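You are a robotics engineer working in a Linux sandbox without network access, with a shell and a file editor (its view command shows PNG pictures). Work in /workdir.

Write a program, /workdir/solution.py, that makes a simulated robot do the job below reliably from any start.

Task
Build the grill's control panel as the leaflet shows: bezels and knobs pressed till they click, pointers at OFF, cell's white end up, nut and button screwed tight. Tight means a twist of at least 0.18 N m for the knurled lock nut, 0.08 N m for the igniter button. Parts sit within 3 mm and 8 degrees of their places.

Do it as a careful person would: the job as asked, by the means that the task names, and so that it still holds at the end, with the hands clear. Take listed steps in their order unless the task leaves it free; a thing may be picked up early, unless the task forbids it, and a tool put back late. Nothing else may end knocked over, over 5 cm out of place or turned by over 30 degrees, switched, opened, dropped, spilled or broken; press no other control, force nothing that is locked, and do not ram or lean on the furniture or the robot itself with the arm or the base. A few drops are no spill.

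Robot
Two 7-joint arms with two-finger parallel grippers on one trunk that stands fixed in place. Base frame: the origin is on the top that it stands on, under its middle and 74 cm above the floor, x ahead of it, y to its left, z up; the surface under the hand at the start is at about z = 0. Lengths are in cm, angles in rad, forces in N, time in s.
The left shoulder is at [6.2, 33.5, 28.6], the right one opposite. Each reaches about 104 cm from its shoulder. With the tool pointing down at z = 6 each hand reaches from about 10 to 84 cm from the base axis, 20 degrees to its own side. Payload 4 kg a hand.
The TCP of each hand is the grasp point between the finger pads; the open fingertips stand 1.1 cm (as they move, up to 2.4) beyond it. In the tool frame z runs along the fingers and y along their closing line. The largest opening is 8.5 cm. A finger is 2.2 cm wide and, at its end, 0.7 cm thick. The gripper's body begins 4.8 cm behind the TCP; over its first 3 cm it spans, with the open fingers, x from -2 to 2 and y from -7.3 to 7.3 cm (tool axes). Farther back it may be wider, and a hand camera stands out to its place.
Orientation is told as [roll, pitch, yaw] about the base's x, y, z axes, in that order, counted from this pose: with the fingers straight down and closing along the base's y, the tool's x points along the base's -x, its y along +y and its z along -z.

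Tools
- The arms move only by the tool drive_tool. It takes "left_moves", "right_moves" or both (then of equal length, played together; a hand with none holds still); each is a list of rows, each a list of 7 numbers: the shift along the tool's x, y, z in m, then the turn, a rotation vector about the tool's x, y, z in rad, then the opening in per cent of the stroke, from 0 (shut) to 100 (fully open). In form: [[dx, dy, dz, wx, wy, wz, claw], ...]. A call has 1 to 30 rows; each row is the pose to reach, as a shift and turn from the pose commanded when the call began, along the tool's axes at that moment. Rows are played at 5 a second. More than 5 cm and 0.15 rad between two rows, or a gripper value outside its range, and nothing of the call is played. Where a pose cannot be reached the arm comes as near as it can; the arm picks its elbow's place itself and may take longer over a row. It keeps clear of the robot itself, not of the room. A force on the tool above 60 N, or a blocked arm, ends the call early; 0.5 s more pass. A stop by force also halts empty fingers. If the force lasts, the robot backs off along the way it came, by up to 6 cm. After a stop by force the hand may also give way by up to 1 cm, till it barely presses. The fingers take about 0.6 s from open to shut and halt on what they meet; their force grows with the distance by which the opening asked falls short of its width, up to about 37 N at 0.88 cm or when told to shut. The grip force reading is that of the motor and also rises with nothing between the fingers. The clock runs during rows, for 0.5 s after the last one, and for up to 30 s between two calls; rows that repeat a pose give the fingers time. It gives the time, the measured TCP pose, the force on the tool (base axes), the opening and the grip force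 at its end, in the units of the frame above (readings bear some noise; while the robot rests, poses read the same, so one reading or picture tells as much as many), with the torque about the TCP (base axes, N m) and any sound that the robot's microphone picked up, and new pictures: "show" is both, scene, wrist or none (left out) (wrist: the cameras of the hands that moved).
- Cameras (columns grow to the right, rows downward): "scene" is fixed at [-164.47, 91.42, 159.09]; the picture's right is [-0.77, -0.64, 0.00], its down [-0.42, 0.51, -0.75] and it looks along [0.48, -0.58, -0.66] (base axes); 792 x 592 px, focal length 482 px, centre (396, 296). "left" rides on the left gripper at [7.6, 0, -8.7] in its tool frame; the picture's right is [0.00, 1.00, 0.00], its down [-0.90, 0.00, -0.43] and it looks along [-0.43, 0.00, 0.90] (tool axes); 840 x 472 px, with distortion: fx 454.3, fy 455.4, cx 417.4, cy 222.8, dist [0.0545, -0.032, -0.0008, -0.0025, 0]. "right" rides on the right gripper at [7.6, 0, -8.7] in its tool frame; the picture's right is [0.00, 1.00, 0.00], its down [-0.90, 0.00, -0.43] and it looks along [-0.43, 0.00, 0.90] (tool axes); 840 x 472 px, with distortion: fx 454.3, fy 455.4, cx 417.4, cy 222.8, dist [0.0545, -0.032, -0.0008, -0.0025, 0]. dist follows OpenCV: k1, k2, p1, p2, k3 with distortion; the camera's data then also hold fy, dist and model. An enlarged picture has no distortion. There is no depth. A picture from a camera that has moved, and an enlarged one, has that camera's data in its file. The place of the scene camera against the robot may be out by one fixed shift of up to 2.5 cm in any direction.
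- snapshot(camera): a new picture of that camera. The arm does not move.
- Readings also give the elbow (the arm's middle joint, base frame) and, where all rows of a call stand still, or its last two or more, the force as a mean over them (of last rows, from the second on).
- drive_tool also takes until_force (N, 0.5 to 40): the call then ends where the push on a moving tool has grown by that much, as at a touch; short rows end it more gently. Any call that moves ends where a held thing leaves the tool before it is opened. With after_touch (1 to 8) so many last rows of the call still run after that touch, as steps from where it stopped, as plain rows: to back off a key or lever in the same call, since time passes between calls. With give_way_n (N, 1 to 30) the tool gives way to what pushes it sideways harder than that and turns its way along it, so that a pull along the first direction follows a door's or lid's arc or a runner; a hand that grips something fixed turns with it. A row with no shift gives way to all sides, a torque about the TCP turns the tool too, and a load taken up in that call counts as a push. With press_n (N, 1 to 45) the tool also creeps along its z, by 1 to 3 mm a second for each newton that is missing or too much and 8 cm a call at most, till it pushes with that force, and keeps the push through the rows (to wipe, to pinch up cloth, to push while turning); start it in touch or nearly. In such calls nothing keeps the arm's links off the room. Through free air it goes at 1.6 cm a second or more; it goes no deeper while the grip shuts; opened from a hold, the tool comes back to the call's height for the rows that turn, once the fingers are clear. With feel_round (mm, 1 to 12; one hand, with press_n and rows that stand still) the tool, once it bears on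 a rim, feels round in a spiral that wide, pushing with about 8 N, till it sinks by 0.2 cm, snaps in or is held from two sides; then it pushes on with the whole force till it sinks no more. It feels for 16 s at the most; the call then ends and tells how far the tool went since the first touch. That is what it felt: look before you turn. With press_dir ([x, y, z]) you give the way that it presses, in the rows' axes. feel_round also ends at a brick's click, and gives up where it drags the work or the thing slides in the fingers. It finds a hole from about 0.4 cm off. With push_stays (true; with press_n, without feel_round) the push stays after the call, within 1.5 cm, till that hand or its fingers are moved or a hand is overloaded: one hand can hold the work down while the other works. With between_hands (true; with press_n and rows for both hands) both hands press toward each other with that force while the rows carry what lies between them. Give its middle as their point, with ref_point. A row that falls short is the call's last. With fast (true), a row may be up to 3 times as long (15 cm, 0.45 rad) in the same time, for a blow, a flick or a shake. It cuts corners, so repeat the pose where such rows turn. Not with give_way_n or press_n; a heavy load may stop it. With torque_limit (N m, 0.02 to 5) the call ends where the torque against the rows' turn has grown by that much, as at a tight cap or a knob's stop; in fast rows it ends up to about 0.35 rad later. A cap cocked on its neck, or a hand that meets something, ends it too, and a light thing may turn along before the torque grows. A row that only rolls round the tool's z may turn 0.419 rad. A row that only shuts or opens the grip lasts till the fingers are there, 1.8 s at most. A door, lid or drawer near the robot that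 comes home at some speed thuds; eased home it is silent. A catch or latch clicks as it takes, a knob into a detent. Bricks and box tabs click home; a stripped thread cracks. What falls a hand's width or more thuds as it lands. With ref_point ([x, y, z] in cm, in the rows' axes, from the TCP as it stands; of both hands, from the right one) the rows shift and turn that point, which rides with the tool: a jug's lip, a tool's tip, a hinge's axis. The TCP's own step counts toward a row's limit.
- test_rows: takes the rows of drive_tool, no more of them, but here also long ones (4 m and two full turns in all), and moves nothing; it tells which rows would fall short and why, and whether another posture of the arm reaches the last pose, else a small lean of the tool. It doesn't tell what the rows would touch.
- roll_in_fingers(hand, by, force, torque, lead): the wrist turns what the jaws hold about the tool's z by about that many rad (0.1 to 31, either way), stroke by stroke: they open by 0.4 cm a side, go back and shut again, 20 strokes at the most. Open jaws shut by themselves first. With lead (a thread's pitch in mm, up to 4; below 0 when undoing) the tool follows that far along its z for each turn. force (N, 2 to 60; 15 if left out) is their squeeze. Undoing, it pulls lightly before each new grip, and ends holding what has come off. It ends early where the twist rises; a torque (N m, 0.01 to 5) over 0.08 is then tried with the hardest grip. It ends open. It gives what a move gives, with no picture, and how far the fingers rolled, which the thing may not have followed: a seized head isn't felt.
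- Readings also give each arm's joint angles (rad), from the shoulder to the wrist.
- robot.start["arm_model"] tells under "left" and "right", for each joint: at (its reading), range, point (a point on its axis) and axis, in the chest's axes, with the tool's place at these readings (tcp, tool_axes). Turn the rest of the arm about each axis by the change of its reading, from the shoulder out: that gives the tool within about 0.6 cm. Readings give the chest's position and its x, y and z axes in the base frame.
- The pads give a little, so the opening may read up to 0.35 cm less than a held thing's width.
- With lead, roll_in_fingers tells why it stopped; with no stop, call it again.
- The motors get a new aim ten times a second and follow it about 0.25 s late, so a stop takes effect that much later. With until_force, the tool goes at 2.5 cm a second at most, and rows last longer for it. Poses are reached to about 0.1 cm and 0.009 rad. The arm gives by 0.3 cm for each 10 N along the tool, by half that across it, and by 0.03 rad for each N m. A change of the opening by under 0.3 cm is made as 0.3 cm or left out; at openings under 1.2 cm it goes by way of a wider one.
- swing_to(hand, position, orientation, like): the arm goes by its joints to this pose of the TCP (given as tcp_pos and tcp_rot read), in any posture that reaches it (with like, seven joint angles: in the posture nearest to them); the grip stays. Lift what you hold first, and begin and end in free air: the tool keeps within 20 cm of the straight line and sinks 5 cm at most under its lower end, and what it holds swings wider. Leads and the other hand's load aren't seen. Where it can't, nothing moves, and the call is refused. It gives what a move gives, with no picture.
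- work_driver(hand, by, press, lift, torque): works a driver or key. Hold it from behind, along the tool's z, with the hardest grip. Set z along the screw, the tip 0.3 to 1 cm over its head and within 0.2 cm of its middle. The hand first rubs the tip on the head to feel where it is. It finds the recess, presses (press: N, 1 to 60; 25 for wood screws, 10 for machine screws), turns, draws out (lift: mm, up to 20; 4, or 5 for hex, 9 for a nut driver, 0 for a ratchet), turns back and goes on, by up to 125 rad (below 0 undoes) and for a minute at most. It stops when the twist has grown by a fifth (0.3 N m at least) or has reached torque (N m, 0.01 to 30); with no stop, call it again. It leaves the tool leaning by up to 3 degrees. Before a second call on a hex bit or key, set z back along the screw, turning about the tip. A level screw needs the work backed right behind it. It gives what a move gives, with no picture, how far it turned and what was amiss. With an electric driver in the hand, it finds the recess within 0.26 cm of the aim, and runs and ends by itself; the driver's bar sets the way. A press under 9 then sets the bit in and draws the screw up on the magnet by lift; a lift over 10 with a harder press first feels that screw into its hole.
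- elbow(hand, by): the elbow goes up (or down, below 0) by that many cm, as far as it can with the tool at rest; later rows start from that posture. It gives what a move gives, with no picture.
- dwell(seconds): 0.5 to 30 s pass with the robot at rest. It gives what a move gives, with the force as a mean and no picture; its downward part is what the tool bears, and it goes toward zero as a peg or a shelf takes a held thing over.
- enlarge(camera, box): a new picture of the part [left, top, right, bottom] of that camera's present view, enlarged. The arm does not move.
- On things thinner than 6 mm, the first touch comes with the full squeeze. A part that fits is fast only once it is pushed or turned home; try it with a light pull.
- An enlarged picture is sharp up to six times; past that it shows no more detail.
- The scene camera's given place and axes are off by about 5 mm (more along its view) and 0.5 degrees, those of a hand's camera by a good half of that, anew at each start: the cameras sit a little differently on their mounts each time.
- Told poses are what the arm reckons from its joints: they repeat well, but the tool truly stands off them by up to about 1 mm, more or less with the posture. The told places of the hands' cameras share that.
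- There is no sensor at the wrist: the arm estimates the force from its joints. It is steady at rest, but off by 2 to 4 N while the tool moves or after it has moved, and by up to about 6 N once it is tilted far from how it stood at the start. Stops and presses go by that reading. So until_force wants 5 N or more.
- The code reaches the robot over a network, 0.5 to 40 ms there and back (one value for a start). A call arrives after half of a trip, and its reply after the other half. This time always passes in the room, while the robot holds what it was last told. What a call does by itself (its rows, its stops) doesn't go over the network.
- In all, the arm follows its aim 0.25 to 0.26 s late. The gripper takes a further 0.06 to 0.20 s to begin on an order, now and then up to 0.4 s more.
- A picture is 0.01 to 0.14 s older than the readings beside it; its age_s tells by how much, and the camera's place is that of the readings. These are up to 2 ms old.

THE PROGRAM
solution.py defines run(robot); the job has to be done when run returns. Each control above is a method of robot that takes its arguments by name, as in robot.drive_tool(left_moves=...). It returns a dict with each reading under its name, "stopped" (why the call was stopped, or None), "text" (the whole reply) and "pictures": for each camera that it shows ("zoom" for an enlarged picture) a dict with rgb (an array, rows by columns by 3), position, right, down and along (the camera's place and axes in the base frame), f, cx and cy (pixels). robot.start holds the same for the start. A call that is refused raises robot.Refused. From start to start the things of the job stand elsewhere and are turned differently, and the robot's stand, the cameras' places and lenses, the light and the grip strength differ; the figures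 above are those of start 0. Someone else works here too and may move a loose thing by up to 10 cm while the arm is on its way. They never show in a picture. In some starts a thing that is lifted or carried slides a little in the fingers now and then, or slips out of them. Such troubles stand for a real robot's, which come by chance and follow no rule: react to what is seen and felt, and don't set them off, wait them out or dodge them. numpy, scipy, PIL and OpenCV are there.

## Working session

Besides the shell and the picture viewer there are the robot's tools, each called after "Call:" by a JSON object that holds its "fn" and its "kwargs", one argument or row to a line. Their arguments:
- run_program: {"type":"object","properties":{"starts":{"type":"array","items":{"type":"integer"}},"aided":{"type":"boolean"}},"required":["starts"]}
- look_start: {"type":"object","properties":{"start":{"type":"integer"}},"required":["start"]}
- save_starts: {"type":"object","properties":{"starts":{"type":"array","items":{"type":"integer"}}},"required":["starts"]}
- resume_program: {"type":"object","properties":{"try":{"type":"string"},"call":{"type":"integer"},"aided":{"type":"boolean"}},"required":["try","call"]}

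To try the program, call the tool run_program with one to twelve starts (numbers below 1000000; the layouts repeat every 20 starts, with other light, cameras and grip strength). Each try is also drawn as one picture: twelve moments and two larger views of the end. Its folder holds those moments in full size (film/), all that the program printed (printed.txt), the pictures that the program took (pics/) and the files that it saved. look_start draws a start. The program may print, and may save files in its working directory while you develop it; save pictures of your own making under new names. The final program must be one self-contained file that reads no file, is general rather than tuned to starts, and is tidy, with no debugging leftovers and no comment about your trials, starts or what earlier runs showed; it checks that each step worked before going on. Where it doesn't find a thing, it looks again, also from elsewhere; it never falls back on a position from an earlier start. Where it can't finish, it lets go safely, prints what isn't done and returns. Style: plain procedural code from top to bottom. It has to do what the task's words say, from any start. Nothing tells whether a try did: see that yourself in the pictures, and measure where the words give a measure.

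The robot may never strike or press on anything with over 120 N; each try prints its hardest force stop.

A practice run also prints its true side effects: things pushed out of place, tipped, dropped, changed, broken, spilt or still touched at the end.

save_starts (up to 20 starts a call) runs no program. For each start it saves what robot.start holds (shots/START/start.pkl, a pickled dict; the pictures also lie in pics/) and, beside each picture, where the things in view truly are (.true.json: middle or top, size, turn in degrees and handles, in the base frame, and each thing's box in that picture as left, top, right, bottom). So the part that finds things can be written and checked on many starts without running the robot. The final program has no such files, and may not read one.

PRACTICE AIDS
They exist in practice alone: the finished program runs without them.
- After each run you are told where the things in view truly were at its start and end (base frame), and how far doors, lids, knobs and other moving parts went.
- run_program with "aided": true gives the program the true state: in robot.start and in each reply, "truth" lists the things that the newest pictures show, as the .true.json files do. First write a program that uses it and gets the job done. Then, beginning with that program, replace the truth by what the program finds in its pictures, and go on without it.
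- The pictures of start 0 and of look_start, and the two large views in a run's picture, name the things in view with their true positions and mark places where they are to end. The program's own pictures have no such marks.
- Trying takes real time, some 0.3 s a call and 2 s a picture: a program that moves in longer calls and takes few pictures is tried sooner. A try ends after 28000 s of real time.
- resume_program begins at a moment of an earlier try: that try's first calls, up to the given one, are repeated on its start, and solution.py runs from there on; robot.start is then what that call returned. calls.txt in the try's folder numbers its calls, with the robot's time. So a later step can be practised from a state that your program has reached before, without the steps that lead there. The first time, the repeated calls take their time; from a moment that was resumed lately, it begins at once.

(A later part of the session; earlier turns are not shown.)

```bash
cd /workdir && cat src/a_head.py src/b_motion.py src/c_parts.py
```

```text
"""Builds the grill's control panel on its jig, in the leaflet's order.

Lengths are in cm, angles in rad. A tool pose is (x, y, z, yaw, pitch); the pitch is about the closing line.
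"""
import itertools
import math

import cv2
import numpy as np
from scipy import ndimage
from scipy.optimize import least_squares
from scipy.spatial.distance import cdist
from scipy.spatial.transform import Rotation
import pickle, os, json, time  # dev
LOG = open('log.txt', 'w')  # dev
def log(*a): print(f"[{world['now']['clock']:.0f}]" if 'now' in world else '', *[np.round(v, 3).tolist() if isinstance(v, (np.ndarray, float, np.floating)) else v for v in a], file=LOG, flush=True)  # dev

TAU = 2 * math.pi
SIDE = {'left': 1, 'right': -1}
OTHER = {'left': 'right', 'right': 'left'}
FULL_OPENING = 8.5
WRIST = 31.0
UPPER_ARM, FOREARM = 42.1, 31.4
HIGH = 40.0

world = {}


class Unfinished(Exception):
    """The job cannot go on; the message says why."""

NAMES = {'valve': 'gas valve', 'module': 'igniter module', 'cell': 'igniter cell', 'nut': 'knurled lock nut', 'button': 'igniter button', 'bezel': 'knob bezel', 'knob': 'control knob', 'panel': 'control panel'}  # dev
HEIGHT = {'valve': 6.4, 'module': 7.4, 'cell': 5, 'nut': 1, 'button': 2.5, 'bezel': 1.3, 'knob': 3.2, 'panel': 3.3}  # dev
TRUTH, SAVED = {}, []  # dev
def true_place(t, kind):  # dev
    a = math.radians(t['yaw']) + math.pi / 2; back = {'valve': 1.2, 'panel': 2.9}.get(kind, 0)  # dev
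    return np.array([t['centre'][0] - back * math.cos(a), t['centre'][1] - back * math.sin(a), t['centre'][2] - HEIGHT[kind] / 2, a]), t['tilt']  # dev
def versus_truth(kind, place, fresh=False):  # dev
    all_ = [true_place(t, kind) for t in (world['now'].get('truth', []) if fresh else TRUTH.values()) if t['name'] == NAMES[kind]]  # dev
    if not all_: return ''  # dev
    p, tilt = min(all_, key=lambda q: np.linalg.norm(q[0][:2] - place[:2])); e = place - p; e[3] = wrap(e[3] * 2) / 2 if kind == 'module' else wrap(e[3]) * ('keyed' in PARTS[kind])  # dev
    return f'ERR {np.round(e, 2).tolist()} tilt {tilt}'  # dev
def save(tag, view, **more):  # dev
    SAVED.append(tag); pickle.dump(dict({k: v for k, v in view.items() if k not in ('colours', 'soft')}, rgb=cv2.imencode('.png', view['rgb'])[1], tag=tag, truth=world['now'].get('truth'), mount=world['mount'], wood=world['wood'], **more), open(f'v{len(SAVED):03d}_{tag}.pkl', 'wb'))  # dev


# ---------------------------------------------------------------- the arms

def wrap(angle):
    return (angle + math.pi) % TAU - math.pi


def turned(yaw=0.0, pitch=0.0, roll=0.0):
    return Rotation.from_euler('xyz', [roll, pitch, yaw]).as_matrix()


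def tool_axes(pose):
    return turned(*pose[3:]) * [-1.0, 1.0, -1.0]


def frame(origin, axes):
    """Origins and axes as 4 by 4 matrices."""
    matrix = np.zeros((*np.shape(axes)[:-2], 4, 4))
    matrix[..., :3, :3], matrix[..., :3, 3], matrix[..., 3, 3] = axes, origin, 1
    return matrix


def place_frame(place):
    return frame(place[:3], turned(place[3]))


def tool_frame(pose):
    return frame(pose[:3], tool_axes(pose))


def out_of(matrix, points):
    return points @ np.swapaxes(matrix[..., :3, :3], -1, -2) + matrix[..., None, :3, 3]


def into(matrix, points):
    return (points - matrix[:3, 3]) @ matrix[:3, :3]


def heading(yaw):
    return np.array([math.cos(yaw), math.sin(yaw)])


def fingertip(opening):
    """How far the fingertips stand beyond the TCP."""
    return math.sqrt(5.71 ** 2 - (opening / 2 - 0.49) ** 2) - 3.2


def claw(opening):
    return float(min(100, 100 * opening / FULL_OPENING))


def shoulder(hand):
    return np.array(world['shoulders'][hand])


def wrist(hand, pose):
    """The wrist's place, counted from the shoulder."""
    lean = WRIST * math.sin(pose[4]) * heading(pose[3])
    return np.array([pose[0] + lean[0], pose[1] + lean[1], pose[2] + WRIST * math.cos(pose[4])]) - shoulder(hand)


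def azimuth(hand, pose):
    x, y, _ = wrist(hand, pose)
    return math.atan2(y, x)


def twist(hand, pose):
    """The tool's yaw against the arm; the last joint ends near 0 and near a full turn."""
    return (pose[3] - azimuth(hand, pose)) % TAU


def wound(hand, pose):
    """The same pose, its yaw counted so that the last joint stays within its range."""
    return np.array([*pose[:3], azimuth(hand, pose) + twist(hand, pose), pose[4]], float)


def note(reply):
    world['now'].update(reply)
    sounds = [line for line in reply['text'].splitlines() if line.startswith('heard')]
    world['clicks'] += any('snap' in sound or 'click' in sound for sound in sounds)
    if sounds: log(*sounds)  # dev
    return reply


def reading(hand, name):
    return world['now'][hand + '_' + name]


def measured(hand):
    """The tool's (x, y, z, yaw, pitch, roll), its yaw counted as the wrist is wound."""
    roll, pitch, yaw = reading(hand, 'tcp_rot')
    pose = np.array([*reading(hand, 'tcp_pos'), yaw, pitch, roll], float)
    joints = reading(hand, 'joint angles')
    about = azimuth(hand, pose) + math.pi - SIDE[hand] * (joints[6] + joints[4] * math.cos(joints[5]))
    pose[3] = about + wrap(yaw - about)
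    return pose


def here(hand):
    return measured(hand)[:5]


def raised(pose, by):
    return np.array(pose, float) + [0, 0, by, 0, 0]


def rows_to(hand, poses, opening):
    now = measured(hand)
    axes, rows, turn = tool_axes(now), [], np.zeros(3)
    for pose in np.array(poses, float):
        short = Rotation.from_matrix(axes.T @ tool_axes(pose)).as_rotvec()
        turns = [short * (1 + k * TAU / (np.linalg.norm(short) + 1e-9)) for k in (-1, 0, 1)]
        turn = turns[np.argmin(np.linalg.norm(turns - turn, axis=1))]
        rows.append([*(axes.T @ (pose[:3] - now[:3]) / 100).tolist(), *turn.tolist(), claw(opening)])
    return {hand + '_moves': rows}


def in_steps(start, poses, step):
    steps = []
    for end in np.array(poses, float):
        change = end - start
        count = math.ceil(max(np.linalg.norm(change[:3]) / step, np.linalg.norm(change[3:]) / 0.12, 1e-6))
        steps += [start + change * k / count for k in range(1, count + 1)]
        start = end
    return steps


def move(robot, hand, poses, opening, step=3.5, **options):
    """Goes through the poses in straight lines; False if something stopped the hand."""
    world['opening'][hand] = opening
    steps = in_steps(here(hand), poses, step)
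    while steps:
        count = min(24, len(steps))
        reply = note(robot.drive_tool(**rows_to(hand, steps[:count], opening), **options))
        if reply['stopped']:
            if options.get('until_force') != 6 or 'as was asked' not in reply['stopped']: log('  STOP', hand, reply['stopped'][:90], here(hand), steps[count - 1])  # dev
            return False
        steps = in_steps(here(hand), steps[count:], 1.3 * step) if steps[count:] else []
    return True


def settle(robot, hand, pose, opening):
    """Takes out what is left between the measured pose and the wanted one."""
    for _ in range(3):
        miss = measured(hand) - [*pose, 0.0]
        if np.abs(miss[:3]).max() < 0.035 and np.abs(wrap(miss[3:])).max() < 0.003:
            break
        move(robot, hand, [pose], opening)
    return np.linalg.norm(here(hand)[:3] - pose[:3]) < 0.3 and np.abs(wrap(here(hand)[3:] - pose[3:])).max() < 0.025


def natural_joints(hand, pose):
    """The posture with the elbow straight above the line from shoulder to wrist."""
    reach = wrist(hand, pose)
    length = np.linalg.norm(reach)
    bend = math.acos(np.clip((length ** 2 - UPPER_ARM ** 2 - FOREARM ** 2) / (2 * UPPER_ARM * FOREARM), -1, 1))
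    lean = math.acos(reach[2] / length) - math.atan2(FOREARM * math.sin(bend), UPPER_ARM + FOREARM * math.cos(bend))
    return [-SIDE[hand] * azimuth(hand, pose), lean, 0.0, bend, 0.0, math.pi - lean - bend,
            SIDE[hand] * (math.pi - twist(hand, pose))]


def swing(robot, hand, pose):
    try:
        note(robot.swing_to(hand=hand, position=[float(v) for v in pose[:3]],
                            orientation=[0.0, float(pose[4]), float(wrap(pose[3]))],
                            like=[float(v) for v in natural_joints(hand, pose)]))
    except robot.Refused as why:
        log('swing refused', hand, np.array(pose), why)  # dev
        return False
    return np.linalg.norm(here(hand)[:3] - pose[:3]) < 1.0


def arc(hand, start, end, z):
    """Poses at height z from one pose to another: nearly straight, but round the shoulder."""
    a, b = wrist(hand, start)[:2], wrist(hand, end)[:2]
    least = min(26.0, np.linalg.norm(a), np.linalg.norm(b))
    count = math.ceil(max(np.linalg.norm(b - a) / 9, abs(end[3] - start[3]) / 0.9, 1))
    poses = []
    for t in np.linspace(0, 1, count + 1):
        yaw, pitch = start[3:] + t * (end[3:] - start[3:])
        turn = azimuth(hand, start) + t * (azimuth(hand, end) - azimuth(hand, start))
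        place = shoulder(hand)[:2] + max(least, np.linalg.norm(a + t * (b - a))) * heading(turn)
        poses.append(np.array([*(place - WRIST * math.sin(pitch) * heading(yaw)), z, yaw, pitch]))
    return poses


# ---------------------------------------------------------------- the things
# Each thing is described in its own frame: z up from its foot, x toward the far side once it is built in.
# The jig and the panel have their origin on the igniter's axis.
# A point of an outline is (x, y, z) and the edge's direction there.

def ring(radius, z, count=12, x=0.0, y=0.0):
    a = np.arange(count) * TAU / count
    return np.column_stack([x + radius * np.cos(a), y + radius * np.sin(a), z + 0 * a, -np.sin(a), np.cos(a), 0 * a])


def stroke(start, end, count=8):
    start, along = np.array(start, float), np.subtract(end, start)
    return np.hstack([start + np.linspace(0, 1, count)[:, None] * along, np.tile(along / np.linalg.norm(along), (count, 1))])


def oblong(half_x, half_y, z, count=8):
    a, b = 0.8 * half_x, 0.8 * half_y
    return np.vstack([stroke((s * half_x, -b, z), (s * half_x, b, z), count) for s in (-1, 1)]
                     + [stroke((-a, s * half_y, z), (a, s * half_y, z), count) for s in (-1, 1)])


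def joined(*outlines):
    return np.vstack(outlines)


def solid(colour, bottom, top, size, top_size=None, at=(0, 0, 0), axes=np.eye(3)):
    """A round piece where the size is a radius, a block where it is two half widths; without a colour, a hollow."""
    return colour, bottom, top, np.atleast_1d(size), np.atleast_1d(top_size or size), np.array(at), axes


def material(shape, points):
    """For each point the number of the piece that it lies in, or 0."""
    found = np.zeros(points.shape[:-1], int)
    for number, (colour, bottom, top, size, top_size, at, axes) in enumerate(shape, 1):
        local = (points - at) @ axes
        up = (local[..., 2:] - bottom) / (top - bottom)
        across = np.abs(local[..., :2]) if len(size) == 2 else np.linalg.norm(local[..., :2], axis=-1, keepdims=True)
        found[((up > 0) & (up < 1) & (across < size + up * (top_size - size))).all(-1)] = number if colour else 0
    return found


def edges_of(shape, eye):
    """The edges of a shape, hidden ones included, with the sides of its round pieces as they show from the eye."""
    edges = []
    for _, bottom, top, size, top_size, at, axes in shape:
        if len(size) == 2:
            corners = np.array([(-1, -1), (-1, 1), (1, 1), (1, -1)])
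            lines = [((*size * a, z), (*size * b, z)) for a, b in zip(corners, np.roll(corners, 1, 0)) for z in (bottom, top)]
            rings = []
        else:
            x, y, z = (eye - at) @ axes
            graze = math.acos(np.clip((size + (top_size - size) * (z - bottom) / (top - bottom))[0] / math.hypot(x, y), -1, 1))
            corners, lines = [heading(math.atan2(y, x) + side * graze) for side in (-1, 1)], []
            rings = [ring(radius, z, int(8 + 16 * radius)) for radius, z in ((size[0], bottom), (top_size[0], top))]
        lines += [((*size * corner, bottom), (*top_size * corner, top)) for corner in corners]
        piece = joined(*rings, *[stroke(a, b, int(2 + min(math.dist(a, b) / 0.3, 70)))[1:-1] for a, b in lines])
        edges.append(np.hstack([piece[:, :3] @ axes.T + at, piece[:, 3:] @ axes.T]))
    return np.vstack(edges)


def filling(shape):
    """Points that fill the shape of a small part."""
    points = np.moveaxis(np.mgrid[-3:4:0.35, -2.8:3:0.35, 0.15:7.5:0.35], 0, -1).reshape(-1, 3)
    return points[material(shape, points) > 0]


def slab(half_x, half_y, top):
    """Posts that fill a flat block about the row of seats."""
    row = [(ROW_X, y * (half_y - half_x), top, half_x) for y in np.linspace(-1, 1, 31)]
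    return row + [(ROW_X + a * (half_x - radius), b * (half_y - radius), top, radius)
                  for radius in (3.5, 2.0, 0.7) for a in (-1, 1) for b in (-1, 1)]


ROW_X = 2.9
ROW_Y = (18.5, 8.5, -8.5, -18.5)
ROW = [(ROW_X, y) for y in ROW_Y]

# A thing is known by its marks: a colour, where it shows, and the share of those points that is enough.
# The first list does not depend on how the thing is turned, the second does.
MARKS = {
    'hole': ([('dark', ring(0.2, 3.2, 6), 1), ('undark', ring(0.75, 3.2), 1), ('grey', ring(0.75, 3.2), 0.8)], []),
    'jig': ([('orange', joined(ring(1.7, 2.6), ring(2.3, 2.6)), 0.5), ('plain', ring(0.6, 1.8), 0.6),
             ('grey', ring(3.0, 3.2, 24), 0.2)],
            [('orange', oblong(1.65, 2.27, 2.6, 4), 0.9), ('grey', stroke((ROW_X, -7, 3.2), (ROW_X, 7, 3.2)), 1),
             ('plain', stroke((ROW_X + 2, -7, 2), (ROW_X + 2, 7, 2)), 0.7),
             ('dark', joined(*[ring(0.15, 3.2, 4, ROW_X, y) for y in ROW_Y[1:3]]), 1)]),
    'panel': ([('grey', ring(1.6, 1.5), 1), ('plain', ring(0.5, 1.4), 1), ('grey', ring(2.3, 1.5), 1)],
              [('plain', joined(*[ring(1.1, 1.4, 8, ROW_X, y) for y in ROW_Y[1:3]]), 1),
               ('grey', joined(*[ring(2.1, 1.5, 8, ROW_X, y) for y in ROW_Y[1:3]]), 1),
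               ('grey', stroke((ROW_X, -5, 1.5), (ROW_X, 5, 1.5)), 1)]),
    'valve': ([('brass', ring(1.05, 3.2), 0.7), ('pale', ring(0.6, 4.0), 0.7),
               ('brass', stroke((0, 0, 5.2), (0, 0, 6.3), 3), 0.9)],
              [('brass', stroke((1.7, 0, 2.4), (3.3, 0, 2.4), 5), 1),
               ('wood', joined(*[stroke((2.2, y, 2.4), (3.4, y, 2.4), 3) for y in (-1.1, 1.1)]), 0.8)]),
    'module': ([('black', ring(0.4, 7.4, 6), 1), ('grey', ring(1.25, 4.8), 1), ('plain', ring(3.6, 2.4), 0.6)],
               [('grey', oblong(1.15, 1.75, 4.8, 4), 1), ('plain', oblong(1.8, 2.4, 4.8, 4), 0.9)]),
    'nut': ([('grey', ring(1.38, 0.9), 1), ('plain', ring(0.45, 0.5, 6), 1), ('plain', ring(2.2, 0.5), 1)], []),
    'cell': ([('white', ring(0.4, 5.0, 6), 1), ('green', stroke((0, 0, 0.3), (0, 0, 2), 4), 0.6),
              ('plain', ring(1.3, 5.0), 0.7)], []),
    'button': ([('red', ring(0.6, 2.5, 6), 1), ('dark', ring(1.3, 1.7), 0.8), ('plain', ring(2.2, 1.0), 0.8)], []),
    'bezel': ([('grey', ring(1.5, 0.6), 1), ('plain', ring(0.5, 0.3, 6), 1), ('plain', ring(3.4, 0.6), 1),
               ('grey', ring(2.15, 0.7), 1)], []),
    'knob': ([('pale', joined(ring(0.3, 3.2, 6), ring(1.5, 3.2)), 0.65), ('orange', ring(1.3, 3.2, 32), 0.035),
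              ('plain', ring(3.0, 2.0), 0.8)],
             [('orange', stroke((0.8, 0, 3.2), (1.6, 0, 3.2), 4), 0.9)]),
}

# However a part has fallen, it shows a patch of this colour and radius, and its shape fits with this score.
FALLEN = {'valve': ('brass', 0.8, 0.32), 'module': ('grey', 1.1, 0.46), 'nut': ('grey', 1.38, 0.45),
          'cell': ('green', 0.35, 0.45), 'button': ('grey', 1.1, 0.45), 'bezel': ('grey', 2.0, 0.31),
          'knob': ('grey', 1.3, 0.39)}

# The tilts, in sixteenths of a turn, at which the flat parts can come to rest.
RESTING = {'nut': (0, 1), 'bezel': (0, 1, 7, 8)}

# A bezel's plain back fits more easily than its shiny face, so it has to fit better by this much.
FACE_DOWN = 0.15

# The shapes by whose edges things are measured.
SHAPES = {
    'jig': [solid('grey', 1.2, 3.2, (1.0, 20.6), at=(ROW_X, 0, 0)), solid('orange', 1.2, 2.6, (1.85, 2.5)),
            solid(None, 1.2, 2.6, (1.45, 2.05))] + [solid(None, 1.9, 3.2, 0.45, at=(x, y, 0)) for x, y in ROW],
    'panel': [solid('grey', 1.2, 1.5, (5.5, 24.4), at=(ROW_X, 0, 0)), solid('grey', 1.2, 3.3, (0.15, 24.4), at=(8.25, 0, 0)),
              solid(None, 1.2, 1.5, 1.17)] + [solid(None, 1.2, 1.5, 1.65, at=(x, y, 0)) for x, y in ROW],
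    'valve': [solid('brass', 0, 1.2, (0.15, 1.08), at=(x, 0, 0)) for x in (-1.17, 1.17)]
             + [solid('brass', 1.2, 3.36, (1.32, 1.08)), solid('pale', 3.36, 4.11, 0.76), solid('brass', 4.11, 6.4, 0.39)]
             + [solid('brass', *piece, at=(0, 0, 2.27), axes=turned(0, TAU / 4))
                for piece in ((1.32, 2.65, 0.44), (2.65, 3.25, 0.49), (3.25, 3.75, 0.49, 0.19))],
    'module': [solid('grey', 0, 4.73, (1.39, 2.0)), solid('grey', 4.73, 7.36, 1.05), solid(None, 2.8, 7.36, 0.81)],
    'nut': [solid('grey', 0, 0.97, 1.67), solid(None, 0, 0.97, 1.11)],
    'cell': [solid('green', 0, 3.64, 0.69), solid('white', 3.64, 4.83, 0.69), solid('white', 4.83, 5.0, 0.23)],
    'button': [solid('grey', 0, 1.7, 1.4), solid('grey', 1.7, 1.95, 1.4, 1.23), solid('red', 1.95, 2.33, 0.93),
               solid(None, 0, 1.5, 1.12)],
    'bezel': [solid('grey', 0, 0.33, 1.6), solid('grey', 0.33, 1.28, 2.86, 2.57), solid(None, 0.7, 1.28, 2.15, 2.5),
              solid(None, 0, 0.7, 1.09)],
    'knob': [solid('grey', 0, 0.87, 2.24, 2.2), solid('dark', 0.87, 2.41, 2.2), solid('grey', 2.41, 3.14, 2.08, 1.84)],
}

# The room that a thing takes, as upright posts (x, y, top, radius).
BULK = {
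    'jig': slab(6.1, 25.5, 1.2) + [(ROW_X, y, 3.2, 1.0) for y in np.arange(-21.0, 21.1)] + [(x, 13.5, 2.9, 0.7) for x in (4.5, 6.0)]
           + [(x, y, 6.0, 1.25) for x in np.arange(-0.4, 6.3, 1.1) for y in (-22.9, 22.9)]
           + [(ROW_X, y, 7.3, 0.3) for y in (-22.9, 22.9)] + [(0, y, 2.6, 2.0) for y in (-0.7, 0.7)],
    'panel': slab(5.5, 24.4, 1.5) + [(8.25, y, 3.3, 0.2) for y in np.arange(-24.0, 24.1, 0.6)],
    'valve': [(0, 0, 3.4, 1.6), (0, 0, 6.4, 0.5), (2.8, 0, 2.9, 1.0)],
    'module': [(0, -0.7, 4.8, 1.7), (0, 0.7, 4.8, 1.7), (0, 0, 7.4, 1.05)],
    'nut': [(0, 0, 1.0, 1.7)],
    'cell': [(0, 0, 5.0, 0.7)],
    'button': [(0, 0, 2.5, 1.45)],
    'bezel': [(0, 0, 1.3, 2.9)],
    'knob': [(0, 0, 3.2, 2.25)],
}

# The parts in the leaflet's order.
#   seats: where they go, in the jig's frame       share: how many of its edges show at least where it stands upright
#   entry: the height over the seat at which it can first touch       rest: how high it may stay after a light push
#   grip: width, height of the fingertips, x, y       faces: the tool's yaws against the part, if it has flat faces
#   handle: a round place to take it by when it is only moved aside
#   keyed: the turns at which it fits, if it is not the same all round
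#   spans: its width along its x, y and z, each with the x and z at which it is gripped so when it lies
QUARTERS = (TAU / 4, 3 * TAU / 4)
PARTS = {
    'valve': dict(seats=ROW, z=2.0, share=0.41, entry=1.4, rest=0.25, grip=(2.2, 1.55, 0, 0), faces=(0, math.pi),
                  handle=(0.75, 4.6, 0, 0), keyed=(0,), spans=((5.07, 1.2, 2.3), (2.2, 0, 2.3), (6.4, 0.6, 3.2))),
    'module': dict(seats=[(0, 0)], z=1.2, share=0.56, entry=2.1, rest=0.3, grip=(2.8, 2.6, 0, 0), faces=QUARTERS,
                   handle=(2.05, 5.4, 0, 0), keyed=(0, math.pi), spans=((2.8, 0, 3.3), (4.0, 0, 3.3), (7.4, 0, 3.7))),
    'panel': dict(seats=[(0, 0)], z=4.8, share=0.42, entry=3.9, rest=0.3, grip=(0.3, 1.75, 8.25, 0), faces=QUARTERS, keyed=(0,)),
    'nut': dict(seats=[(0, 0)], z=6.3, share=0.5, entry=2.3, rest=1.1, grip=(3.35, 0.22, 0, 0)),
    'cell': dict(seats=[(0, 0)], z=4.0, share=0.53, entry=4.6, rest=1.4, grip=(1.4, 3.8, 0, 0), handle=(1.4, 3.0, 0, 0)),
    'button': dict(seats=[(0, 0)], z=7.65, share=0.45, entry=1.4, rest=0.85, grip=(2.85, 0.4, 0, 0)),
    'bezel': dict(seats=ROW, z=5.92, share=0.3, entry=2.5, rest=0.3, grip=(5.7, 0.5, 0, 0)),
    'knob': dict(seats=ROW, z=6.8, share=0.38, entry=1.6, rest=0.45, grip=(4.5, 1.2, 0, 0), keyed=(0,)),
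}
```

```bash
cd /workdir && cat src/f_survey.py
```

```text
# ---------------------------------------------------------------- looking the bench over

NEAR_STATIONS = [(20, 62, 0.15), (20, 52, 0.3), (20, 40, 0.445), (22, 24, 0.445), (24, 8, 0.445)]
FAR_STATIONS = [(-5, 60, 0.15), (-1, 48, 0.3), (0, 36, 0.445), (0, 21, 0.445), (0, 6, 0.445)]
SURE, DOUBTFUL = 1.35, 0.9


def stations(hand, far=None):
    """Poses from which a hand's camera looks down on its half of the bench: the near row, or one at x = far."""
    row = NEAR_STATIONS if far is None else [(far + x, y, pitch) for x, y, pitch in FAR_STATIONS]
    return [np.array([x, y * SIDE[hand], HIGH - (0 if far is None else 3), SIDE[hand] * TAU / 4, pitch]) for x, y, pitch in row]


def look_from(robot, hand, poses):
    views = []
    for pose in poses:
        pose = wound(hand, pose)
        if views or not swing(robot, hand, pose):
            move(robot, hand, [raised(here(hand), max(0.0, pose[2] - here(hand)[2])), pose], FULL_OPENING)
        views.append(look(robot, hand))
    return views


def find_jig(views):
    found = search(views, MARKS['jig'], (44, 0, 0), 40, 40)
    log('jig', [(round(f[0], 2), np.round(f[1], 2).tolist()) for f in found[:2]])  # dev
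    return found[0][1] if found and found[0][0] > 0.7 else None


def calibrate(robot, hand, jig, views):
    """Finds how the camera sits on its mount, and where the jig is for this arm, from the manifold's holes."""
    holes = np.array([(x, y, 3.2) for x, y in ROW])
    spots = spread(np.array([(ROW_X, y, 0) for y in (-12, -8.5, 0, 8.5, 12)]), jig)
    x, y, _ = min(spots, key=lambda spot: abs(np.linalg.norm(spot[:2] - shoulder(hand)[:2]) - 44))
    views = list(views)
    for k, twist in enumerate(np.linspace(0.8, TAU - 0.8, 6)):
        pose = np.array([x, y, (19, 13)[k % 2], azimuth(hand, [x, y, 0, 0, 0]) + twist, 0])
        way = arc(hand, here(hand), pose, 32) + [pose] if k == 0 else [pose]
        if in_reach(robot, hand, way, FULL_OPENING) and move(robot, hand, way, FULL_OPENING):
            views.append(look(robot, hand))
            straighten(robot, hand)
    for half in (1.2, 0.3):
        sightings = []
        for view in views:
            for k, hole in enumerate(spread(holes, jig)):
                for likeness, place in search([view], MARKS['hole'], hole * [1, 1, 0], half, 1):
                    where = place_frame(place)
                    share, where = fit_edges([view], [ring(0.45, 3.2, 24)], where, where, trials(0.1, 0.1, 0, 0, 0, 0), (1, 1, 0, 0, 0, 0))
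                    if likeness > 0.6 and share > 0.3:
                        sightings.append((view, k, project(view, where[:3, 3] + [0, 0, 3.2])))
        if len(sightings) < 8:
            raise Unfinished('the ' + hand + ' camera could not be checked against the jig')

        def misses(guess):
            points = spread(holes, [*guess[6:8], 0, guess[8]])
            return np.concatenate([(project(view, points[k], guess[:6]) - pixel) / view['f']
                                   * min(25, np.linalg.norm(points[k] - view['position'])) for view, k, pixel in sightings]
                                  + [0.03 * guess[:3], 2 * guess[3:6]])

        guess = np.array([*world['mount'][hand], *jig[[0, 1, 3]]])
        for loss in ('soft_l1', 'cauchy'):
            guess = least_squares(misses, guess, loss=loss, f_scale=0.05).x
        world['mount'][hand], jig = guess[:6], np.array([*guess[6:8], 0, wrap(guess[8])])
    log('calibrated', hand, len(sightings), 'median miss', np.median(np.abs(misses(guess))), guess[:3], guess[3:6] * 1000, jig)  # dev
    return jig


def bare_bench(view):
    """The pixels that show plain bench."""
    light = cv2.morphologyEx(hues(view['rgb'])[..., 2], cv2.MORPH_CLOSE, np.ones((5, 5)))
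    rough = cv2.morphologyEx(cv2.GaussianBlur(light, (0, 0), 1.0), cv2.MORPH_GRADIENT, np.ones((5, 5)))
    patches, _ = ndimage.label((cv2.medianBlur(colours(view)['wood'], 5) > 200) & (rough < 0.2))
    large = (np.bincount(patches.ravel())[patches] > 4000) & (patches > 0)
    return cv2.erode(large.astype(np.uint8), np.ones((5, 5)))


def map_bench(views, jig):
    """Notes where the bench is bare, and whatever else stands on it or behind it, as posts."""
    corner = np.array([-20, -90, 0])
    cells = np.moveaxis(np.indices((110, 180, 29)), 0, -1) + corner
    clear, hit, votes = np.zeros(cells.shape[:3], bool), np.zeros(cells.shape[:3], bool), np.zeros(cells.shape[:3], int)
    for view in views:
        pixels = np.array([project(view, row) for row in cells], np.float32)
        clear |= (sample(bare_bench(view), pixels) > 0) & shown(view, pixels)
        others = sorted(views, key=lambda other: np.linalg.norm(other['position'] - view['position']))[1:7]
        index = np.round(stereo_points(view, others) - corner).astype(int)
        seen = np.zeros_like(hit)
        seen[tuple(index[((index >= 0) & (index < hit.shape)).all(1)].T)] = True
        hit |= seen
        votes += ndimage.binary_dilation(seen)
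    low = cells[..., 2] < 7
    solid = hit & (votes >= 2) & (low | ~clear)
    solid &= ndimage.binary_dilation((solid & low).any(2))[..., None]
    tops, bare, xy = (solid * cells[..., 2]).max(2).astype(float), clear[..., 0], cells[:, :, 0, :2]
    known = np.vstack([posts_of(thing) for thing in world['things']])
    apart = np.array([(cdist(row, known[:, :2]) - known[:, 3]).min(1) for row in xy])
    tops[(apart < 2.5) & (tops < 11) | (apart < 1.0)] = 0
    # Stereo finds only some of a group of thin uprights, so the whole group counts as high as the highest.
    groups, count = ndimage.label(ndimage.binary_fill_holes((tops > 2) & (xy[..., 0] < jig[0] + 22)))
    highest = np.r_[0, ndimage.maximum(tops, groups, range(1, count + 1))][groups]
    tops = np.where(ndimage.binary_erosion(highest > 11), highest + 0.5, tops)
    # It also misses the tops of the leaflets, which lean back from where they begin to hide the bench.
    hidden = ndimage.binary_opening(~bare & (apart > 1.0) & (xy[..., 0] > jig[0] + 22), np.ones((7, 9)))
    tops = np.maximum(tops, ndimage.grey_dilation(np.minimum(1.45 * np.cumsum(hidden, 0), 27) * hidden, (1, 3)))
    wall = xy[bare.sum(1) > 10][:, 0, 0].max() + 1
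    tops[xy[..., 0] >= wall] = 0
    fixed = [(wall + 1, y, 200, 1.0) for y in range(-110, 110)] + [(0, 0, 70, 3.0), (0, 0, 8, 4.8)]
    fixed += [(*shoulder(hand)[:2], 36, 4.8) for hand in SIDE]
    world['posts'] = np.vstack([np.column_stack([xy[tops > 0], tops[tops > 0], np.zeros((tops > 0).sum())]), fixed])
    free = ndimage.binary_closing(bare | (apart < 2.0), np.ones((2, 2)))
    world['bare'] = xy[ndimage.binary_erosion(free, np.ones((9, 9)))].astype(float)
    world['bench'] = xy[ndimage.binary_closing(np.pad(free, 9), np.ones((15, 15)))[9:-9, 9:-9]].astype(float)
    log('wall', wall, 'posts', len(world['posts']))  # dev
    pickle.dump((tops, bare), open('map.pkl', 'wb'))  # dev


def seat_place(hand, kind, seat):
    jig = world['jig'][hand]
    return np.array([*spread(np.array([[*seat, PARTS[kind]['z']]]), jig)[0], jig[3]])


def loose(kind):
    return [thing for thing in world['things'] if thing['kind'] == kind and not thing['built']]


def missing(kind):
    return len(PARTS[kind]['seats']) - sum(thing['kind'] == kind for thing in world['things'])


def enter(kind, place, **more):
    """Lists a part; what the map held there was the part itself."""
    thing, posts = dict(kind=kind, place=place, built=False, failures=0, relays=0, **more), world['posts']
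    own = posts_of(thing)
    apart = (cdist(posts[:, :2], own[:, :2]) - own[:, 3]).min(1)
    world['posts'] = posts[(apart > 2.0) | (posts[:, 2] > own[:, 2].max() + 3) | (posts[:, 3] > 0)]
    world['things'].append(thing)


def sought_in_vain(kind, place):
    """How often such a part has been thought to be here, and was not."""
    return sum(kind == other and np.linalg.norm(place[:2] - spot) < 2 for other, spot in world['false'])


def on_bench(place):
    return 'bench' not in world or np.linalg.norm(world['bench'] - place[:2], axis=1).min() <= 1.5


def is_free(kind, place):
    """Whether a part could stand there: on the bench, where nothing else is known and it was not sought in vain."""
    if sought_in_vain(kind, place) > 1 or not on_bench(place):
        return False
    taken = np.vstack([posts_of(thing) for thing in world['things']] + [world['posts'][world['posts'][:, 2] > 9]])
    return kind == 'panel' or (np.linalg.norm(taken[:, :2] - place[:2], axis=1) > np.maximum(taken[:, 3] + 0.3, 0.8)).all()


def nearest_views(views, place, apart=0):
    """Three views of this place from near by, taken if possible from this far apart."""
    views, chosen = [view for view in views if shown(view, project(view, spread(ring(2, 2, 6), place))).all()], []
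    while views and len(chosen) < 3:
        costs = [math.dist(view['position'], place[:3]) - min([apart] + [math.dist(view['position'], other['position']) for other in chosen])
                 for view in views]
        chosen.append(views.pop(np.argmin(costs)))
    return chosen


def borne_out(views, kind, place):
    """The share of a thing's edges that the nearest views of this place show."""
    return np.mean(sorted(fit_place(view, kind, place, 0.5)[0] for view in nearest_views(views, place))[-2:] or [0.0])


def candidates(views, kinds, middle, half):
    """Where the views may show parts of these kinds that are not yet known, each with a score, the clearest first."""
    found = []
    for kind in filter(missing, kinds):
        for likeness, place in search(views, MARKS[kind], middle, half, 45, lambda place: is_free(kind, place)):
            if likeness > 0.3:
                share = borne_out(views, kind, place)
                found.append((likeness + share + min(0, 3 * (share - 0.4)), kind, place))
    return sorted(found, key=lambda item: -item[0])


def list_things(found, least):
    """Lists the candidates that score this much, as far as parts are missing."""
    for score, kind, place in found:
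        if score > least and missing(kind) and is_free(kind, place):
            enter(kind, place)
            log('found', kind, score, place, versus_truth(kind, place))  # dev


def as_fallen(kind, where):
    """The place of a part in this frame, such that its handle is taken as if it stood there, and its lie."""
    height = PARTS[kind].get('handle', PARTS[kind]['grip'])[1]
    x, y, z = out_of(where, np.array([[0, 0, height + 1]]))[0]
    lowest = out_of(where, filling(SHAPES[kind]))[:, 2].min()
    leaning = math.atan2(where[1, 2], where[0, 2]) if abs(where[2, 2]) < 0.96 else 0.0
    place = np.array([x, y, max(z - 1, lowest + 0.1, 0.2) - height, leaning])
    return dict(place=place, lie=np.linalg.inv(place_frame(place)) @ where)


def could_rest(place):
    """Whether a part could rest at this height there: on the bench or a listed thing, and not inside anything."""
    posts = obstacles()
    aside = np.linalg.norm(posts[:, :2] - place[:2], axis=1) - np.maximum(posts[:, 3], 0.9)
    beside = (aside < 1.5) & (posts[:, 3] > 0)
    return on_bench(place) and posts[aside < -0.2, 2].max(initial=0) - 0.5 < place[2] < posts[beside, 2].max(initial=0) + 0.5


def in_the_open(place):
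    """Whether a place is too far from all known things to be mistaken for a part of one."""
    posts = obstacles()
    return (np.linalg.norm(posts[:, :2] - place[:2], axis=1) > posts[:, 3] + 0.5 + 0.3 * np.minimum(posts[:, 2], 8)).all()


def close_views(robot, spot):
    """Pictures of a spot from close above it, from three sides as far as the better placed hand gets there."""
    hand = min(SIDE, key=lambda hand: abs(math.dist(spot[:2], shoulder(hand)[:2]) - 40) + 8 * (hand != world['working']))
    views = []
    for turn in azimuth(hand, [*spot[:3], 0, 0]) + np.array([1, 3, 5]) * TAU / 6:
        poses = [np.array([*spot[:2], z, turn, 0]) for z in (spot[2] + 18, 27, 32)]
        poses = [pose for pose in poses if awkwardness(hand, [pose], FULL_OPENING, obstacles()) < 10]
        if poses and travel(robot, hand, poses[0], FULL_OPENING):
            views.append(look(robot, hand))
    return views


def list_fallen(robot, views, kind, likely):
    """Lists a lost part that lies at a likely place, on the bench, the jig or the panel, or sits loosely in its seat."""
    (colour, radius, least), last, best, examined = FALLEN[kind], world['lost'][kind], None, []
    marks = [(colour, ring(radius, 1.1), 0.75)], []
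    patches = [patch for z in (0, 1.4, 3.0, 6.3) for patch in search(views, marks, (30, last[1], z), 65, 500, could_rest)]
    patches.sort(key=lambda patch: math.dist(patch[1][:2], last[:2]) - 12 * patch[0] - 25 * in_the_open(patch[1]))
    seats = [seat_place('left', kind, seat) + [0, 0, 0.5, 0] for seat in PARTS[kind]['seats']]
    known = [thing['place'][:2] for thing in world['things'] if not thing['built'] or thing['kind'] == kind]
    spots = likely + [place for _, place in patches[:18]] + [seat for seat in seats if math.dist(seat[:2], last[:2]) < 3]
    while spots:
        spot = spots.pop(0)
        if best is not None and math.dist(spot[:2], out_of(best, filling(SHAPES[kind])).mean(0)[:2]) > 4:
            continue
        if all(math.dist(spot[:2], other[:2]) > 4 for other in examined):
            close = close_views(robot, spot)
            views, examined = views + close, examined + [spot]
            spots[:0] = [place for _, place in search(close or views, marks, spot, 2.4, 2) if math.dist(place[:2], spot[:2]) > 1.2]
            for view in close: save('close_' + kind, view, kind=kind, things=[dict(t) for t in world['things']], spot=spot)  # dev
        near = nearest_views(views, spot, 20)
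        if len(near) > 1:
            score, where = fit_fallen(near, kind, spot)
            score += 0.06 * in_the_open(where[:, 3])
            new = all(math.dist(where[:2, 3], other) > 1.5 for other in known)
            log('   fallen?', kind, spot[:3], score, where[:3, 3], 'tilt', math.acos(np.clip(where[2, 2], -1, 1)), [round(v['tool'][2]) for v in near])  # dev
            if score > least and new and sought_in_vain(kind, as_fallen(kind, where)['place']) < 4:
                least, best = score, where
    if best is not None:
        log('found fallen', kind, least, out_of(best, np.array([[1.2 * (kind == 'valve'), 0, HEIGHT[kind] / 2]]))[0], [(t['centre'], t['tilt']) for t in TRUTH.values() if t['name'] == NAMES[kind] and math.dist(t['centre'][:2], best[:2, 3]) < 6][-1:])  # dev
        enter(kind, **as_fallen(kind, best))


def take_stock(views):
    """Lists the parts and maps the rest; a doubtful part counts only if the map leaves room for it."""
    jig = world['jig']['left']
    list_things(candidates(views, ['panel'], (32, jig[1], 0), 62), DOUBTFUL)
    found = candidates(views, PARTS, (32, jig[1], 0), 62)
    world['dbg'] = found  # dev
    list_things(found, SURE)
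    map_bench(views, jig)
    list_things(found, DOUBTFUL)


def survey(robot):
    """Finds the jig, the parts and all that is in the way, and calibrates both hand cameras."""
    views = {}
    for hand in SIDE:
        x, y, _, yaw, _ = here(hand)
        move(robot, hand, [[min(x, 40), y, 38, yaw, 0], [32, 0.4 * y + 24 * SIDE[hand], HIGH, yaw, 0]], FULL_OPENING)
        swing(robot, hand, wound(hand, [32, 45 * SIDE[hand], HIGH, SIDE[hand] * TAU / 4, 0]))
    for shift in (0, 9):
        for hand in SIDE:
            views[hand] = views.get(hand, []) + look_from(robot, hand, [pose + [shift, 0, 0, 0, 0] for pose in stations(hand)])
            world['wood'][hand] = wood_hue(views[hand])
            park(robot, hand)
        jig = find_jig(views['left'] + views['right'])
        if jig is not None:
            break
    else:
        raise Unfinished('the jig was not found')
    world['far'] = min(jig[0] + 27, 54)
    for hand in SIDE:
        views[hand] += look_from(robot, hand, stations(hand, world['far']))
        ready(robot, hand)
        world['jig'][hand] = calibrate(robot, hand, jig, views[hand])
        park(robot, hand)
    world['things'].append(dict(kind='jig', place=world['jig']['left'], built=True))
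    take_stock(views['left'] + views['right'])


def look_again(robot, kind, near=None):
    """Looks for a missing part: round where it was last known, or else over the whole bench from new places."""
    if near is not None:
        world['lost'][kind] = near
    for shift in ((0, 0, 0, 0, 0), (5, 6, -3, 0, 0), (-5, -6, -3, 0, 0))[:3 if near is None else 1]:
        views, found = [], []
        for hand in sorted(SIDE, key=lambda hand: -SIDE[hand] * (1 if near is None else near[1])):
            poses = [pose + shift for pose in stations(hand) + stations(hand, world['far'] - max(shift[0], 0))[::-1]]
            poses = [pose for pose in poses if near is None or np.linalg.norm(pose[:2] - near[:2] - [0, 6 * SIDE[hand]]) < 36]
            if poses and missing(kind):
                use(robot, hand)
                rise(robot, hand)
                views += look_from(robot, hand, poses)
                for view in views[-len(poses):]: save('again_' + kind, view, kind=kind, things=[dict(t) for t in world['things']], near=near)  # dev
                found = candidates(views, [kind], (32, world['jig'][hand][1], 0), 62)
                list_things(found, SURE)
                ready(robot, hand)
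        if views and missing(kind) and kind in world['lost'] and kind in FALLEN:
            list_fallen(robot, views, kind, [place for score, _, place in found[:2] if score > DOUBTFUL])
        list_things(found, DOUBTFUL)
```

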